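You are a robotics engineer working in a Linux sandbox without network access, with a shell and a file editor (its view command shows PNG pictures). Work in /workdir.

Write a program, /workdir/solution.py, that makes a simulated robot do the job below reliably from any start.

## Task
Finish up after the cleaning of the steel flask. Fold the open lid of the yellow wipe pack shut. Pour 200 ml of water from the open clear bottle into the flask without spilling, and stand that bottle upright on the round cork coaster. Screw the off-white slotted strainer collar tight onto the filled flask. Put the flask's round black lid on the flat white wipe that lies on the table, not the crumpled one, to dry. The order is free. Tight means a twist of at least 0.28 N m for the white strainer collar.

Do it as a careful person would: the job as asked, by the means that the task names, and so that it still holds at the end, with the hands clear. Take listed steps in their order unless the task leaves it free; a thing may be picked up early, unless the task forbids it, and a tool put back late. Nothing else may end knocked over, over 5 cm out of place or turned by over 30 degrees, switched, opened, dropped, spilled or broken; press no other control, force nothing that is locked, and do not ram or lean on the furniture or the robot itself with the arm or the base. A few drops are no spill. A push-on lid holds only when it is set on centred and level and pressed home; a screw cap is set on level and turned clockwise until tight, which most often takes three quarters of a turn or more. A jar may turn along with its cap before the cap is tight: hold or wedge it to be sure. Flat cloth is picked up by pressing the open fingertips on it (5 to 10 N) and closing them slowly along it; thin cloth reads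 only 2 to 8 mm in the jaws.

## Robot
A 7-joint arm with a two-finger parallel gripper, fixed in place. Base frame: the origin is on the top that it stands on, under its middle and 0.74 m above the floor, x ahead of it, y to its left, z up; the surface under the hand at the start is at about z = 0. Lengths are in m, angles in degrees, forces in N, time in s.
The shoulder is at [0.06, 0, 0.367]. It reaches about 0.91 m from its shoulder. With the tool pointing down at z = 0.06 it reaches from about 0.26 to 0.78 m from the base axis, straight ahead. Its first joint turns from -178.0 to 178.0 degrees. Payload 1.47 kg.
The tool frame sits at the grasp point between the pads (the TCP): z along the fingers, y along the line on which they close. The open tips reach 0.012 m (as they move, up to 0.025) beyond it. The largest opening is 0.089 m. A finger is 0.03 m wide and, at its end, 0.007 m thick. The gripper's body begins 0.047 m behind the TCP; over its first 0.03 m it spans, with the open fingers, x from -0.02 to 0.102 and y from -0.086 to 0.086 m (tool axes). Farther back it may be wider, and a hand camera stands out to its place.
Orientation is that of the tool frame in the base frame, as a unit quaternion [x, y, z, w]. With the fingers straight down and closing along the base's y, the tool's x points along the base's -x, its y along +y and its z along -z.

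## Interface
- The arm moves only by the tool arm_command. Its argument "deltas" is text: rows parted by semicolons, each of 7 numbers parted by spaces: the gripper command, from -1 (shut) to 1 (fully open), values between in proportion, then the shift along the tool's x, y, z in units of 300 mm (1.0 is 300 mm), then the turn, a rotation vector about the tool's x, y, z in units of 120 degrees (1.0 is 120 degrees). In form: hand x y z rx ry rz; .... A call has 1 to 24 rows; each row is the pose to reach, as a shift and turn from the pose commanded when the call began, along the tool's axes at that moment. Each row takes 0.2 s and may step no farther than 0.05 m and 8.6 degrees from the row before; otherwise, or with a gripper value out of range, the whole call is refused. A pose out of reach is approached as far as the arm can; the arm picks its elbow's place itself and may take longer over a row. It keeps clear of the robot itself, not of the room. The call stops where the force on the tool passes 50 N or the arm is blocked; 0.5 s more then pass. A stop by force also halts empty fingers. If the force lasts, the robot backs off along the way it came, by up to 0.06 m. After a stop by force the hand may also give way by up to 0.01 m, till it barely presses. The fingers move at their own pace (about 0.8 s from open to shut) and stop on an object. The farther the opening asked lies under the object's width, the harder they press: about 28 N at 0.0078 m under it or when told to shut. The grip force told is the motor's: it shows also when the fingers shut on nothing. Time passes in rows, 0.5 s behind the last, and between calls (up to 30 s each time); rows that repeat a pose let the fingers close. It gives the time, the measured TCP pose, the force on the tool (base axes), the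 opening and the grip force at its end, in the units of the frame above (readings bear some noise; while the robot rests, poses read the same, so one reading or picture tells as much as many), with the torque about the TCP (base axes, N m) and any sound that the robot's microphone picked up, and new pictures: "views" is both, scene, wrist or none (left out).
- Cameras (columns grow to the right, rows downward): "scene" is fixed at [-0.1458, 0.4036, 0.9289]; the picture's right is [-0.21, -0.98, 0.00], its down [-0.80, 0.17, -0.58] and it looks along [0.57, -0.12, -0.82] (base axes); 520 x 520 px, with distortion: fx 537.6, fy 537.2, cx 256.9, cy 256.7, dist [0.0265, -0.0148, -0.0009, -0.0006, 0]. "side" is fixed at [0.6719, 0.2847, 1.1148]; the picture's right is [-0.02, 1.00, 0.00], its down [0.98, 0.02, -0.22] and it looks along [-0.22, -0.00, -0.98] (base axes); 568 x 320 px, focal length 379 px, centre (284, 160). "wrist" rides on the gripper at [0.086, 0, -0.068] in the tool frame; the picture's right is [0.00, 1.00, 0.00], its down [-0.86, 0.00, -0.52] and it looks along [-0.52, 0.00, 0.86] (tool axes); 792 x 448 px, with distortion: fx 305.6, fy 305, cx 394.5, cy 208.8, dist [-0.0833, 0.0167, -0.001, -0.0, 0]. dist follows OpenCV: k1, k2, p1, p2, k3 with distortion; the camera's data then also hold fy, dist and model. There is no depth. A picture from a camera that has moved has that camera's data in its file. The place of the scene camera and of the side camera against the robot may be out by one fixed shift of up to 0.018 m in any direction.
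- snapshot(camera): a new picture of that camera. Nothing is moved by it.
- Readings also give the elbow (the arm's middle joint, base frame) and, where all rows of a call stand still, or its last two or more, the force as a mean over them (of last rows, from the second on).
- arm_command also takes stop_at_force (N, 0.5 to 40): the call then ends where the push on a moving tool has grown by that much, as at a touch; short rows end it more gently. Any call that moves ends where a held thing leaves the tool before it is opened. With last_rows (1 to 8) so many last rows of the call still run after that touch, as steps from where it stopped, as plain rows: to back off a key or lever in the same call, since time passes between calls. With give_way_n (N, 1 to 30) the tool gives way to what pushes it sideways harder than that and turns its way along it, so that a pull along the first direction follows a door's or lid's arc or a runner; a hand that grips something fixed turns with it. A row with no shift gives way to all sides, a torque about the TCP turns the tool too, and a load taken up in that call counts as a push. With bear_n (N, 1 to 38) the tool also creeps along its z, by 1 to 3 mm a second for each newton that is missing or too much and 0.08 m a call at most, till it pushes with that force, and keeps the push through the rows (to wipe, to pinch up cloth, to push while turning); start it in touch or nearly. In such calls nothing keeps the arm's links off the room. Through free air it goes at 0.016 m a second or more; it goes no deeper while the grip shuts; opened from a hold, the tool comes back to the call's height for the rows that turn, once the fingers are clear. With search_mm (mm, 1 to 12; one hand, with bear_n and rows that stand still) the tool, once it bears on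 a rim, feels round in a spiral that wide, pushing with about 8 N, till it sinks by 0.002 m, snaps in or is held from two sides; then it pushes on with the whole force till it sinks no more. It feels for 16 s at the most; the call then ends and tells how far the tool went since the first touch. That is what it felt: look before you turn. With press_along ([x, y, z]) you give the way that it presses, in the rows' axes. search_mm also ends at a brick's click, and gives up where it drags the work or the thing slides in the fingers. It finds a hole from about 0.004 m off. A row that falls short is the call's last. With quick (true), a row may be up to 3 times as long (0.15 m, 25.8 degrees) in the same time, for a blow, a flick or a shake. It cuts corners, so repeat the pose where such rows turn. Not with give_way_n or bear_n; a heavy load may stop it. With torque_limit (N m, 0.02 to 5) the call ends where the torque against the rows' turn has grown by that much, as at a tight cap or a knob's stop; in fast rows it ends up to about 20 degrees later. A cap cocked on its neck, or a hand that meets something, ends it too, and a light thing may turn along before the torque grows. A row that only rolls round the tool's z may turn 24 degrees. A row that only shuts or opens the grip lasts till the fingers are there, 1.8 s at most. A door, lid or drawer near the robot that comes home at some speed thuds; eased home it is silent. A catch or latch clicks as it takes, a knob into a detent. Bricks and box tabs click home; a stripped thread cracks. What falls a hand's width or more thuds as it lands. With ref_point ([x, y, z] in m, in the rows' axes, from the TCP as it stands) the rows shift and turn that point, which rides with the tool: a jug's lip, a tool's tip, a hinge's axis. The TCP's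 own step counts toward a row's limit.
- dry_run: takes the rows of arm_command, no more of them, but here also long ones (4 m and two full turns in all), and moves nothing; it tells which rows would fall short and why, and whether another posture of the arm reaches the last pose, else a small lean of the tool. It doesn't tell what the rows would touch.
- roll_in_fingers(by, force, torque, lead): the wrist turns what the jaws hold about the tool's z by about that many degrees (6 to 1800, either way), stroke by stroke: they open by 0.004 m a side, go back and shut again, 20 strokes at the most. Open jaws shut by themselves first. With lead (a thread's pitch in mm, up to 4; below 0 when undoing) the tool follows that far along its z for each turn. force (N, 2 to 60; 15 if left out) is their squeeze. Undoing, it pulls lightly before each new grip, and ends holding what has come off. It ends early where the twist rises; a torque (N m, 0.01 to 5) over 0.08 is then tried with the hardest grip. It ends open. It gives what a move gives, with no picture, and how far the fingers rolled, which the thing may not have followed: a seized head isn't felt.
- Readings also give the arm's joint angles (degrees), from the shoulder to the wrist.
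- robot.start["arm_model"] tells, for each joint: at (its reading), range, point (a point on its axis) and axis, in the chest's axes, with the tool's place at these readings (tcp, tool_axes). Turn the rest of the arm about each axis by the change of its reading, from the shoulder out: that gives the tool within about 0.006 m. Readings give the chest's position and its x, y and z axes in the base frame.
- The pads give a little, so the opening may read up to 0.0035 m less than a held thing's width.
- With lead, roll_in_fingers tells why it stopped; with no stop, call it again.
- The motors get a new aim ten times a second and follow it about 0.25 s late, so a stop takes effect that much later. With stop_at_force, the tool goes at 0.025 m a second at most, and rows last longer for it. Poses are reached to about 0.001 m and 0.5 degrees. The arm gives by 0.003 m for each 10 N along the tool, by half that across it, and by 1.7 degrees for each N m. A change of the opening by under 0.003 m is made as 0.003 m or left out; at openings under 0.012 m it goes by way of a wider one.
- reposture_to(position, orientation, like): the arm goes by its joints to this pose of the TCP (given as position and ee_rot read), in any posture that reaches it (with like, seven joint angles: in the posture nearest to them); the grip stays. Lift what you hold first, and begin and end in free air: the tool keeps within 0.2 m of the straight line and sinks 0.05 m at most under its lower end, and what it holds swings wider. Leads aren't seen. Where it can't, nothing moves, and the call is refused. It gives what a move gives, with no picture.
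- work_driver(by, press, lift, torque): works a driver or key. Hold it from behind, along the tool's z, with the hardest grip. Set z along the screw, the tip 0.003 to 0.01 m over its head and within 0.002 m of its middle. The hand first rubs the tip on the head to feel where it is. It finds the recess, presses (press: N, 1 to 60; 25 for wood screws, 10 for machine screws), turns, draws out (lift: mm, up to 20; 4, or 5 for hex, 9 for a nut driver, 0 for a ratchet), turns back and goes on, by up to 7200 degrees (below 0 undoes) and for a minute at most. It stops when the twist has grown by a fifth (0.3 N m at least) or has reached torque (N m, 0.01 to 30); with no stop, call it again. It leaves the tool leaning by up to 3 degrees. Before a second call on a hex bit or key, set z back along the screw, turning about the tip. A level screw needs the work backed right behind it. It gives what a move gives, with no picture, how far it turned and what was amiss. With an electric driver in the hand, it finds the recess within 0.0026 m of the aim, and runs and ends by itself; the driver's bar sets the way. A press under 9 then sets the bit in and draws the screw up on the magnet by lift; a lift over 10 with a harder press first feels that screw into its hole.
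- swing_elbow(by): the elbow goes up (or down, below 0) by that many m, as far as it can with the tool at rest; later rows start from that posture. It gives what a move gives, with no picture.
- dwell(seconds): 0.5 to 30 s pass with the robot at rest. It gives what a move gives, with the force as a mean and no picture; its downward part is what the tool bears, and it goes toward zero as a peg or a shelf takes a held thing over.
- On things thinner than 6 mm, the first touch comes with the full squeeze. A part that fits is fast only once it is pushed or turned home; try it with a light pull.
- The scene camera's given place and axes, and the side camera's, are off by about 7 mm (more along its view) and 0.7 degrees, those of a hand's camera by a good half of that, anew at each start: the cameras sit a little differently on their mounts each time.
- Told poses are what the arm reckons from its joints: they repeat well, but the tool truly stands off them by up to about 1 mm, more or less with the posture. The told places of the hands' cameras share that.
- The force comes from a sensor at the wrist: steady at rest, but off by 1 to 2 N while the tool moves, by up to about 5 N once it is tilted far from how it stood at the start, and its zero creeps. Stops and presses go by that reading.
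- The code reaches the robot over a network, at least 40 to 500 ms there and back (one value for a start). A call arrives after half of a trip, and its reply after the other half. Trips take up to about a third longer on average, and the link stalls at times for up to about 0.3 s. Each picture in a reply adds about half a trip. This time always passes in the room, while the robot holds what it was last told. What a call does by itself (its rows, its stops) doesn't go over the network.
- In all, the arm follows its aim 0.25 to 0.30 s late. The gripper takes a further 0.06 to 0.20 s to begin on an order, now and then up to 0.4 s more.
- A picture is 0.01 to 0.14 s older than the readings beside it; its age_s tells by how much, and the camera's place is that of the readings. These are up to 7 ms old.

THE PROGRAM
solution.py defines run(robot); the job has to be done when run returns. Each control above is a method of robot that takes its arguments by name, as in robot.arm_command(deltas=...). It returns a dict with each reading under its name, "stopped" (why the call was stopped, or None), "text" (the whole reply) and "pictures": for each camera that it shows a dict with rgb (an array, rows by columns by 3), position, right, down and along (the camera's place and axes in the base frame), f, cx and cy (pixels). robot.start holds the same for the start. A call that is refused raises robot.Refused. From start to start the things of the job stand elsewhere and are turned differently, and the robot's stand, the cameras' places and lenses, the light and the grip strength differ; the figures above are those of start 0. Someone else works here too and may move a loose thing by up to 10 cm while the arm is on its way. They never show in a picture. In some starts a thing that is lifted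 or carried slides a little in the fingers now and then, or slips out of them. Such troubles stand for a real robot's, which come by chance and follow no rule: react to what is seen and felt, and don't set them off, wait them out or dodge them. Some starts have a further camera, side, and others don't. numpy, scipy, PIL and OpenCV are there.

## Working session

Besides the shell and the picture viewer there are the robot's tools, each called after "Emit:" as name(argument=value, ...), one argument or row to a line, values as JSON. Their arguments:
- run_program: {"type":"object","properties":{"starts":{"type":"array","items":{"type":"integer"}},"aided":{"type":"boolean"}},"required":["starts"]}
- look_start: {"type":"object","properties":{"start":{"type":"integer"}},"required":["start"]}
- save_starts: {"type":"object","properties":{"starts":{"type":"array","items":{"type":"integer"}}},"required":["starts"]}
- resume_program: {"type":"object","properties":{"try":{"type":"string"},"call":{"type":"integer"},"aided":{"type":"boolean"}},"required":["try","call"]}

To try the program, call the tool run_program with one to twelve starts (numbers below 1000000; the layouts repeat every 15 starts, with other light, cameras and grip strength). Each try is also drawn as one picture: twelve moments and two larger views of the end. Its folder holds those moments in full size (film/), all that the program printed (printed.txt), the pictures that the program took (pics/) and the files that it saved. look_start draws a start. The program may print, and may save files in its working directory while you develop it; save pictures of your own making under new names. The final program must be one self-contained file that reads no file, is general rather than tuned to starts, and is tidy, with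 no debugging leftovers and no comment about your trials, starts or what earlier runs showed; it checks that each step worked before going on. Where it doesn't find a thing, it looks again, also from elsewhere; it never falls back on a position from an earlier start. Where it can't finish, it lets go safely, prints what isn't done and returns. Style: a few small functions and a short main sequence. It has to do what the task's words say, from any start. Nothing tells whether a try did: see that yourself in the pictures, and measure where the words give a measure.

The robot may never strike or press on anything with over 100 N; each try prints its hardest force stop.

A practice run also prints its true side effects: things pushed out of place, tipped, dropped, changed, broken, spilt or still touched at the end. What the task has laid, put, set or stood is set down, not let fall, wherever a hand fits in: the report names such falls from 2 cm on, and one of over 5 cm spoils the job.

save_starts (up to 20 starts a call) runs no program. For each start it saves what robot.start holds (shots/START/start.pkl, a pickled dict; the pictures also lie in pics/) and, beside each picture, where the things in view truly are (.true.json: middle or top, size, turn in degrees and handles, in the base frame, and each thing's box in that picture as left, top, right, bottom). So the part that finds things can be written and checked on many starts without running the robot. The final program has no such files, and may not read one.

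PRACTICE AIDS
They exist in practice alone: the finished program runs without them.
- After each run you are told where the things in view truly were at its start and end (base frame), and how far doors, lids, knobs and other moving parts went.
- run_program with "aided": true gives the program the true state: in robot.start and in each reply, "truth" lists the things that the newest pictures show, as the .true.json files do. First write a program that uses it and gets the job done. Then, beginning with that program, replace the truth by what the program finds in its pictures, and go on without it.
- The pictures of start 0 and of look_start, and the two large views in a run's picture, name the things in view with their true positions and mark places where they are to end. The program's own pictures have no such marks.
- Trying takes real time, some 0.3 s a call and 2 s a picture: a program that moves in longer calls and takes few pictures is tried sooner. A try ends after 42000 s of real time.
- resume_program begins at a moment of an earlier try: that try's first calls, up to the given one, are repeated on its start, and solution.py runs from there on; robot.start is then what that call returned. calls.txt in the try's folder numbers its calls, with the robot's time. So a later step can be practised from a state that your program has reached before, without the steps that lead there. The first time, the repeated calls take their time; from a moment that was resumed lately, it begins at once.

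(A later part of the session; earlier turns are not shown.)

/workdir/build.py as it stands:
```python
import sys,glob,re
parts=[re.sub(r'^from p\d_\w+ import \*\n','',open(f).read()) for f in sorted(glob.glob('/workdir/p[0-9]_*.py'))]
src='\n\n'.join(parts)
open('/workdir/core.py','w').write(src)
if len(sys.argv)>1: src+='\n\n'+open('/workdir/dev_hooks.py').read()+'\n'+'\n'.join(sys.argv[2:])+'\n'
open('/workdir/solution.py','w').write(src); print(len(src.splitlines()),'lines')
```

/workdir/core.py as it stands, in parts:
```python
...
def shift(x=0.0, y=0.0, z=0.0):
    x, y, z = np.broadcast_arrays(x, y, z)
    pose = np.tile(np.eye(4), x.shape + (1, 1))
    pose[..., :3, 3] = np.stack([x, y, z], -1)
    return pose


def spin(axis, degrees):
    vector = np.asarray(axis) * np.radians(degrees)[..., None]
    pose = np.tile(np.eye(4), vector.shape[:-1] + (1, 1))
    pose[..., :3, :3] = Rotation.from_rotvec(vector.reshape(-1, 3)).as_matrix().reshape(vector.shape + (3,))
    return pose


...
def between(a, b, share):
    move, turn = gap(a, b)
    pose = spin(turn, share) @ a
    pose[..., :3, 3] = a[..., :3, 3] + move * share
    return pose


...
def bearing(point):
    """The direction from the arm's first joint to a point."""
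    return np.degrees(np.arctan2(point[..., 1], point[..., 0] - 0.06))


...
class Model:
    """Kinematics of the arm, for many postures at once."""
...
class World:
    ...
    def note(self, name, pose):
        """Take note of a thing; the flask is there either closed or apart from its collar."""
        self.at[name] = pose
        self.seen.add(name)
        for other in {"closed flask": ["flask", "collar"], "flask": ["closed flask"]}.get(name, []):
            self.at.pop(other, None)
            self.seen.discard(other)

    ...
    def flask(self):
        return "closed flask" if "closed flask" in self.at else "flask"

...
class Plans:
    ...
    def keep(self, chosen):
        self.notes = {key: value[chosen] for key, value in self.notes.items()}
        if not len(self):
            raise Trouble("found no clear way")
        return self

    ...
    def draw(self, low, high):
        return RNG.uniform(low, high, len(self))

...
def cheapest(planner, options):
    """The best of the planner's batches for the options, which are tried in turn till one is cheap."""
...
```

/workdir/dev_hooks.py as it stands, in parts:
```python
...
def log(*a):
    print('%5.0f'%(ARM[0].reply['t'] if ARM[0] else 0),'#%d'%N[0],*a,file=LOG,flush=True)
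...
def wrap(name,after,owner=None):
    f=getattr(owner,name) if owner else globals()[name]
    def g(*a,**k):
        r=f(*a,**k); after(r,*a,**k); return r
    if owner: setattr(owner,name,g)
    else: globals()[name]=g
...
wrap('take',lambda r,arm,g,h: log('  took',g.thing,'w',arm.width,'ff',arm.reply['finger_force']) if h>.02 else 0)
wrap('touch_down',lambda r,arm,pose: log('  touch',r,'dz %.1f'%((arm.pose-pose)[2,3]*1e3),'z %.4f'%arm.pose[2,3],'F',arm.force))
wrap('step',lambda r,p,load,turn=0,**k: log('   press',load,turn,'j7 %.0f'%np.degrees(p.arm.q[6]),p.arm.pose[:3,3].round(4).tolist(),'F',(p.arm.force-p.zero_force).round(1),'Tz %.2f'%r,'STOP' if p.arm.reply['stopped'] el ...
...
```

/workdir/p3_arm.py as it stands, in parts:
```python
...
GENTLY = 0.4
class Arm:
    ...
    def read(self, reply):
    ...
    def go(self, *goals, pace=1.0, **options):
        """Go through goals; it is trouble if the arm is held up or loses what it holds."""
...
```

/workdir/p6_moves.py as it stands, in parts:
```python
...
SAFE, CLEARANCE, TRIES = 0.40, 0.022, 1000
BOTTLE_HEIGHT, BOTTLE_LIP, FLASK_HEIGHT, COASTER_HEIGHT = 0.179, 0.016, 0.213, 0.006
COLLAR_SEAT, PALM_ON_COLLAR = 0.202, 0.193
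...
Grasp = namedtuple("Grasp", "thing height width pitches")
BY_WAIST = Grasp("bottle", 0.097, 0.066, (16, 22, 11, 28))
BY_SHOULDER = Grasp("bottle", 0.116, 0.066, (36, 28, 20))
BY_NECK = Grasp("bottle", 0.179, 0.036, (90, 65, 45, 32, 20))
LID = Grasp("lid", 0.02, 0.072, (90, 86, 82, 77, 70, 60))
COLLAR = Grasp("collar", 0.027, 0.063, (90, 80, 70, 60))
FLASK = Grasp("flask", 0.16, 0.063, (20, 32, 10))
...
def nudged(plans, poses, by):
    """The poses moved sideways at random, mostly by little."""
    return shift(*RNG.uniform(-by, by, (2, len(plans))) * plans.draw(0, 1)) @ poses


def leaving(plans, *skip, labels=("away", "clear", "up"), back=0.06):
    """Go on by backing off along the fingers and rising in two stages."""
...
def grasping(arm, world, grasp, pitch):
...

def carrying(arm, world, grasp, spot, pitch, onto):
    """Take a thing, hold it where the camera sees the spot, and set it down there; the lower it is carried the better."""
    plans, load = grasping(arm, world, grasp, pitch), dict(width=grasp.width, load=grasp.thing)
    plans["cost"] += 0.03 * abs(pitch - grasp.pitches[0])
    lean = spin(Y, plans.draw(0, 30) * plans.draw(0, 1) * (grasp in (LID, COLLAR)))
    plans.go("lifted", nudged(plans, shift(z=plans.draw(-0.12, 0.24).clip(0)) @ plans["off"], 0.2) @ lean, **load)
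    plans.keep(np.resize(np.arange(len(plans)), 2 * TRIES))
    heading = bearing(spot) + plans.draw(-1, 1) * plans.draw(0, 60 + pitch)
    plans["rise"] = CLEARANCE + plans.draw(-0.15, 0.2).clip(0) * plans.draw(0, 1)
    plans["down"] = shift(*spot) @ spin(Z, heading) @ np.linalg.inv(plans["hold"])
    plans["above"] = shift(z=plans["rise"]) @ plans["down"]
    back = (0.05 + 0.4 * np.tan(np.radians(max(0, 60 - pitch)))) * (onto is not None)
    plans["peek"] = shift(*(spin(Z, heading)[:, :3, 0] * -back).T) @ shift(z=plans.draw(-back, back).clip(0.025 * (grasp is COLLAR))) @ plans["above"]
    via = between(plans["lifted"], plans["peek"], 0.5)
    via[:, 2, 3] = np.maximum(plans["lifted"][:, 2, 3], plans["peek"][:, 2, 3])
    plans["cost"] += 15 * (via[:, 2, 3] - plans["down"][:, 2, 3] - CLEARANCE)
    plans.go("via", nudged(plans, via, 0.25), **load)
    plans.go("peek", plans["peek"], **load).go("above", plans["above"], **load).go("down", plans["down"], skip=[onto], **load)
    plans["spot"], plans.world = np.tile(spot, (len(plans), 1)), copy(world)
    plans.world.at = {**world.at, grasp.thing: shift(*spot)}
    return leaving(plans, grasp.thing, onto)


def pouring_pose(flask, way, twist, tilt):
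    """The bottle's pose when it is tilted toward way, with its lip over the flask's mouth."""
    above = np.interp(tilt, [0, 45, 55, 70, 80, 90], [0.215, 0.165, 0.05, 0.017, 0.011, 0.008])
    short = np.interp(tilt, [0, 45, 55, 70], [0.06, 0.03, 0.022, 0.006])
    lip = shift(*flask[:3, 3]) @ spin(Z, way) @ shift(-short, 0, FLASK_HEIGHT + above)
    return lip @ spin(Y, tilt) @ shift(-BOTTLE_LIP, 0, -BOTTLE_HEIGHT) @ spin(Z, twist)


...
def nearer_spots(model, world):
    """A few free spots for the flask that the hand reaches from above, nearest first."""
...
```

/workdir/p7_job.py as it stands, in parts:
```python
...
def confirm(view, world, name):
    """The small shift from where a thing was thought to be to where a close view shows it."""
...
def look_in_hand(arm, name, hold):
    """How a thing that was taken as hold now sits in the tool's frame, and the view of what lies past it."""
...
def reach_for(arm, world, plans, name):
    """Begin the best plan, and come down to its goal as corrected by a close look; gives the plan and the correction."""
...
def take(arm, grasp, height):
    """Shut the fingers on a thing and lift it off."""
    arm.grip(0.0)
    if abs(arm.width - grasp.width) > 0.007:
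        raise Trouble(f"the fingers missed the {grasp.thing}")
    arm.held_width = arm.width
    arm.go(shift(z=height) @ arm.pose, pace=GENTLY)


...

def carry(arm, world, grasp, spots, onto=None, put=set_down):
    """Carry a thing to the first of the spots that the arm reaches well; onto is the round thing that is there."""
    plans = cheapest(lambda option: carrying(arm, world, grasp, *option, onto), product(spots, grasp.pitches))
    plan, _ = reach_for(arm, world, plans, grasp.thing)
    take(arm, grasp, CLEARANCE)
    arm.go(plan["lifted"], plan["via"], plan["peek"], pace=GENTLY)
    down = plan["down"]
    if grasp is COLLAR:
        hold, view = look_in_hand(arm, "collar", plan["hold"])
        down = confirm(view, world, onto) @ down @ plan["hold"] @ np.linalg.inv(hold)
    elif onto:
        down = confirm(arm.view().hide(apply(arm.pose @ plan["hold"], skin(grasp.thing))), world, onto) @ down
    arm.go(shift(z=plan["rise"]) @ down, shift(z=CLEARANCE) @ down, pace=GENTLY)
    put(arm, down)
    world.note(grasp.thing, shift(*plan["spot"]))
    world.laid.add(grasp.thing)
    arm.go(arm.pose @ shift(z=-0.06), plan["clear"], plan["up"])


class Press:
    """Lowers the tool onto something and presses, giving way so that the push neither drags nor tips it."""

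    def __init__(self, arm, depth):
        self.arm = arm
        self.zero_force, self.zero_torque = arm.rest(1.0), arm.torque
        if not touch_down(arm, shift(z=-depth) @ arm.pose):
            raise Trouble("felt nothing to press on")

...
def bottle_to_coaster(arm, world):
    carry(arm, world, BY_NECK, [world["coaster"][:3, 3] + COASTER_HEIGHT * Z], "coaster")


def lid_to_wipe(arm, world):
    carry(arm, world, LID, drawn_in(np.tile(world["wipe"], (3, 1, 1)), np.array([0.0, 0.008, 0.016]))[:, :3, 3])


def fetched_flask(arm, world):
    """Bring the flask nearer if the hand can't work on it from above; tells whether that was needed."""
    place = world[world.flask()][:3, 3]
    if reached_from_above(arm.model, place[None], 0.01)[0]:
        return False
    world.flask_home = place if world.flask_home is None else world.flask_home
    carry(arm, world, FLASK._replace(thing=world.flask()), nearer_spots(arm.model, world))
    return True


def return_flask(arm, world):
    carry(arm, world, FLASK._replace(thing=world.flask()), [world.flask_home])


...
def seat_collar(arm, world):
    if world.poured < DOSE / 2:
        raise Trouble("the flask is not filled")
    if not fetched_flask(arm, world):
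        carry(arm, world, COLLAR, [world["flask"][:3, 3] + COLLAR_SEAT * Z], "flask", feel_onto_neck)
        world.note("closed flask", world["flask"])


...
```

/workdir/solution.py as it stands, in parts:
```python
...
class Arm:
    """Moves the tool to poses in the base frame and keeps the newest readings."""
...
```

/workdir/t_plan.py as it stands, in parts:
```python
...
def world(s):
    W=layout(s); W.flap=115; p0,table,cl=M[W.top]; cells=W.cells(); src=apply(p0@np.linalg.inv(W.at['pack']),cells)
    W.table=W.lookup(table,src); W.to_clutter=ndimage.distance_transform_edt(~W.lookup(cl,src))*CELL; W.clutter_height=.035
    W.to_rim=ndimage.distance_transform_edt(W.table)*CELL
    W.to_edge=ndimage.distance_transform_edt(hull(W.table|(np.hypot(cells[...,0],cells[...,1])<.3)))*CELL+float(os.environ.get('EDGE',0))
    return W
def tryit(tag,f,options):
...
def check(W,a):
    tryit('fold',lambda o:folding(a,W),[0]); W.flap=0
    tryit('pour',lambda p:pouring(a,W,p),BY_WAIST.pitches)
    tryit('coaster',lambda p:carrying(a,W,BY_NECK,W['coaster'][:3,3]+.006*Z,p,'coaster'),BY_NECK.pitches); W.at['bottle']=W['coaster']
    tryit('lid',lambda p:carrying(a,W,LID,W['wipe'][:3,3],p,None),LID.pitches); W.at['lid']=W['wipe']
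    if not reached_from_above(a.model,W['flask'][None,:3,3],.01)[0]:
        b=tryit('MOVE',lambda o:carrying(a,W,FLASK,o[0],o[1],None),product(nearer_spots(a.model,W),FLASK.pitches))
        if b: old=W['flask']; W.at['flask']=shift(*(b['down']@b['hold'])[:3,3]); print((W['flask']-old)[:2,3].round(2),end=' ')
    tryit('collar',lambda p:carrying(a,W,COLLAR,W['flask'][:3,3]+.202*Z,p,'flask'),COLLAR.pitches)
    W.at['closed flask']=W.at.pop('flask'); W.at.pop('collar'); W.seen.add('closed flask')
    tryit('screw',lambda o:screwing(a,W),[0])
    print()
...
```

```bash
cd /workdir && python3 - <<'E'
def sub(f,a,b):
    s=open(f).read(); assert s.count(a)==1,(f,a,s.count(a)); open(f,'w').write(s.replace(a,b))
s=open('p6_moves.py').read()
i,j=s.index('def carrying('),s.index('def pouring_pose(')
s=s[:i]+'''def carrying(arm, world, grasp, spot, pitch):
    """Take a thing to a spot, the lower the better. The collar is held short of it first, where the camera sees the flask."""
    plans, load = grasping(arm, world, grasp, pitch), dict(width=grasp.width, load=grasp.thing)
    onto, short = ("flask", 0.05) if grasp is COLLAR else (None, 0.0)
    plans["cost"] += 0.03 * abs(pitch - grasp.pitches[0]) + 3.0 * (grasp is BY_NECK)
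    lean = spin(Y, plans.draw(0, 30) * plans.draw(0, 1) * (grasp in (LID, COLLAR)))
    plans.go("lifted", nudged(plans, shift(z=plans.draw(-0.12, 0.24).clip(0)) @ plans["off"], 0.2) @ lean, **load)
    plans.keep(np.resize(np.arange(len(plans)), 2 * TRIES))
    place = shift(*spot) @ spin(Z, bearing(spot) + plans.draw(-1, 1) * plans.draw(0, 60 + pitch))
    plans["rise"] = CLEARANCE + plans.draw(-0.15, 0.2).clip(0) * plans.draw(0, 1)
    plans["down"] = place @ np.linalg.inv(plans["hold"])
    plans["above"] = shift(z=plans["rise"]) @ plans["down"]
    plans["peek"] = shift(*(place[:, :3, 0] * -short).T) @ shift(z=plans.draw(-short, short).clip(short / 2)) @ plans["above"]
    via = between(plans["lifted"], plans["peek"], 0.5)
    via[:, 2, 3] = np.maximum(plans["lifted"][:, 2, 3], plans["peek"][:, 2, 3])
    plans["cost"] += 15 * (via[:, 2, 3] - plans["down"][:, 2, 3] - CLEARANCE)
    plans.go("via", nudged(plans, via, 0.25), **load).go("peek", plans["peek"], **load)
    plans.go("above", plans["above"], **load).go("down", plans["down"], skip=[onto], **load)
    plans.grasp, plans.spot, plans.world = grasp, spot, copy(world)
    plans.world.at = {**world.at, grasp.thing: shift(*spot)}
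    return leaving(plans, grasp.thing, onto)


'''+s[j:]
open('p6_moves.py','w').write(s)
s=open('p7_job.py').read()
i,j=s.index('def carry('),s.index('class Press')
s=s[:i]+'''def carry(arm, world, grasps, spots, put=set_down):
    """Carry a thing, with the first grasp that suits, to the first of the spots that the arm reaches well."""
    options = [(grasp, spot, pitch) for grasp in grasps for spot in spots for pitch in grasp.pitches]
    plans = cheapest(lambda option: carrying(arm, world, *option), options)
    thing = plans.grasp.thing
    plan, _ = reach_for(arm, world, plans, thing)
    take(arm, plans.grasp, CLEARANCE)
    arm.go(plan["lifted"], plan["via"], plan["peek"], pace=GENTLY)
    down = plan["down"]
    if thing == "collar":
        hold, view = look_in_hand(arm, thing, plan["hold"])
        down = confirm(view, world, "flask") @ down @ plan["hold"] @ np.linalg.inv(hold)
    arm.go(shift(z=plan["rise"]) @ down, shift(z=CLEARANCE) @ down, pace=GENTLY)
    put(arm, down)
    world.note(thing, shift(*plans.spot))
    world.laid.add(thing)
    arm.go(arm.pose @ shift(z=-0.06), plan["clear"], plan["up"])


'''+s[j:]
open('p7_job.py','w').write(s)
sub('p7_job.py','carry(arm, world, BY_NECK, [world["coaster"][:3, 3] + COASTER_HEIGHT * Z], "coaster")','carry(arm, world, [BY_SHOULDER, BY_NECK], [world["coaster"][:3, 3] + COASTER_HEIGHT * Z])')
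sub('p7_job.py','carry(arm, world, LID, drawn_in','carry(arm, world, [LID], drawn_in')
sub('p7_job.py','carry(arm, world, FLASK._replace(thing=world.flask()), nearer_spots','carry(arm, world, [FLASK._replace(thing=world.flask())], nearer_spots')
sub('p7_job.py','carry(arm, world, FLASK._replace(thing=world.flask()), [world.flask_home])','carry(arm, world, [FLASK._replace(thing=world.flask())], [world.flask_home])')
sub('p7_job.py','carry(arm, world, COLLAR, [world["flask"][:3, 3] + COLLAR_SEAT * Z], "flask", feel_onto_neck)','carry(arm, world, [COLLAR], [world["flask"][:3, 3] + COLLAR_SEAT * Z], feel_onto_neck)')
s=open('t_plan.py').read().replace(",p,'coaster')",",p)").replace(",p,None)",",p)").replace(",o[1],None)",",o[1])").replace(",p,'flask')",",p)"); open('t_plan.py','w').write(s)
E
cat > t_pc.py <<'E'
from t_plan import *
for s in map(int,sys.argv[1:]):
    W=world(s); W.flap=0; a=types.SimpleNamespace(model=Model(pickle.load(open(f'shots/{s%15}/start.pkl','rb')))); print(s,end=': ')
    if s==68:
        W.at['bottle']=shift(.7007,.3557,W.top); W.at['flask']=shift(.6656,.4115,W.top)
    for G in (BY_SHOULDER,BY_NECK):
        tryit('h%.2f'%G.height,lambda p:carrying(a,W,G,W['coaster'][:3,3]+.006*Z,p),G.pitches)
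    if s==68: tryit('MOVE',lambda o:carrying(a,W,FLASK,o[0],o[1]),product(nearer_spots(a.model,W),FLASK.pitches))
    print()
E
export OMP_NUM_THREADS=1; (timeout 560 python3 t_pc.py 68 0 1 2 3 4 5 6 > v/a.txt 2>&1 &) ; timeout 560 python3 t_pc.py 7 8 9 10 11 12 13 14 > v/b.txt 2>&1; sleep 15; cat v/a.txt v/b.txt
```

```text
68: h0.12 36:F93 28:F50 20:446c8.1h0.10 15s | h0.18 90:F59 65:F59 45:F73 32:464c12.7h0.11 20:F50 11s | MOVE :F59 :340c6.4h0.08 :F59 :F59 :274c6.4h0.10 :F59 :F59 :294c5.3h0.02 :F59 :F59 :267c5.9h0.07 :F59 23s | 
0: h0.12 36:332c3.5h0.16 28:299c3.4h0.12 9s | h0.18 90:308c4.7h0.07 65:327c5.9h0.04 45:341c6.0h0.07 32:336c7.0h0.07 20:260c7.7h0.10 24s | 
1: h0.12 36:434c5.3h0.25 28:391c6.9h0.17 20:F93 17s | h0.18 90:F92 65:F92 45:482c6.5h0.06 32:484c8.9h0.02 20:465c9.7h0.20 28s | 
2: h0.12 36:F93 28:470c7.8h0.25 20:456c4.9h0.10 16s | h0.18 90:F92 65:F92 45:F92 32:F92 20:466c8.0h0.02 23s | 
3: h0.12 36:364c2.1h0.09 5s | h0.18 90:432c4.3h0.08 65:409c5.3h0.09 45:327c5.8h0.05 32:318c6.6h0.07 20:307c6.7h0.07 31s | 
4: h0.12 36:406c3.7h0.09 28:425c4.2h0.19 20:396c5.6h0.21 11s | h0.18 90:296c5.7h0.07 65:417c5.7h0.10 45:387c6.6h0.10 32:342c7.8h0.10 20:400c8.2h0.08 22s | 
5: h0.12 36:212c4.9h0.13 28:245c6.2h0.13 20:F93 13s | h0.18 90:103c8.7h0.05 65:201c6.9h0.06 45:222c7.6h0.02 32:187c7.5h0.07 20:180c8.5h0.07 26s | 
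6: h0.12 36:435c5.6h0.19 28:382c7.3h0.17 20:447c6.7h0.25 15s | 7: h0.12 36:423c6.2h0.23 28:F93 20:435c6.9h0.23 13s | h0.18 90:F92 65:F92 45:F92 32:461c8.6h0.09 20:444c10.4h0.23 22s | 
8: h0.12 36:F50 28:F50 20:F50 18s | h0.18 90:F92 65:F92 45:F92 32:444c11.3h0.18 20:F50 27s | 
9: h0.12 36:445c1.6h0.05 5s | h0.18 90:F92 65:F92 45:F92 32:436c6.1h0.05 20:468c6.7h0.08 23s | 
10: h0.12 36:459c3.1h0.09 28:417c4.3h0.13 20:317c4.9h0.18 15s | h0.18 90:F92 65:F92 45:461c6.3h0.07 32:455c7.1h0.09 20:394c8.9h0.13 24s | 
11: h0.12 36:353c2.9h0.04 4s | h0.18 90:291c4.8h0.08 65:366c5.8h0.02 45:331c7.9h0.21 32:332c7.5h0.11 20:300c7.4h0.11 24s | 
12: h0.12 36:386c2.9h0.12 4s | h0.18 90:377c4.4h0.08 65:276c5.4h0.08 45:332c6.1h0.08 32:366c6.5h0.08 20:293c7.6h0.02 27s | 
13: h0.12 36:F92 28:F92 20:F92 12s | h0.18 90:109c8.7h0.11 65:250c5.1h0.07 45:259c6.8h0.09 32:249c8.1h0.09 20:F92 25s | 
14: h0.12 36:342c2.2h0.07 4s | h0.18 90:292c4.7h0.08 65:360c7.1h0.18 45:343c7.6h0.19 32:382c7.3h0.12 20:329c8.7h0.18 24s | 
```

```bash
cd /workdir && python3 - <<'E'
def sub(f,a,b):
    s=open(f).read(); assert s.count(a)==1,(f,a,s.count(a)); open(f,'w').write(s.replace(a,b))
sub('p6_moves.py','3.0 * (grasp is BY_NECK)','1.5 * (grasp is BY_NECK)')
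sub('p6_moves.py','Grasp("bottle", 0.097, 0.066,','Grasp("bottle", 0.097, 0.065,')
sub('p6_moves.py','Grasp("bottle", 0.179, 0.036,','Grasp("bottle", 0.179, 0.0355,')
sub('p7_job.py','if abs(arm.width - grasp.width) > 0.007:','if abs(arm.width - grasp.width) > 0.08 * grasp.width:')
sub('dev_hooks.py',"wrap('touch_down'","""_go=Arm.go
def go(arm,*goals,**k):
    try: _go(arm,*goals,**k)
    finally:
        if arm.held_width and abs(arm.width/arm.held_width-1)>.012: log('  WIDTH',arm.held_width,'->',arm.width)
Arm.go=go
wrap('touch_down'""")
E
python3 build.py dev && python3 -c "import ast;ast.parse(open('solution.py').read())"
```

```text
1433 lines
```

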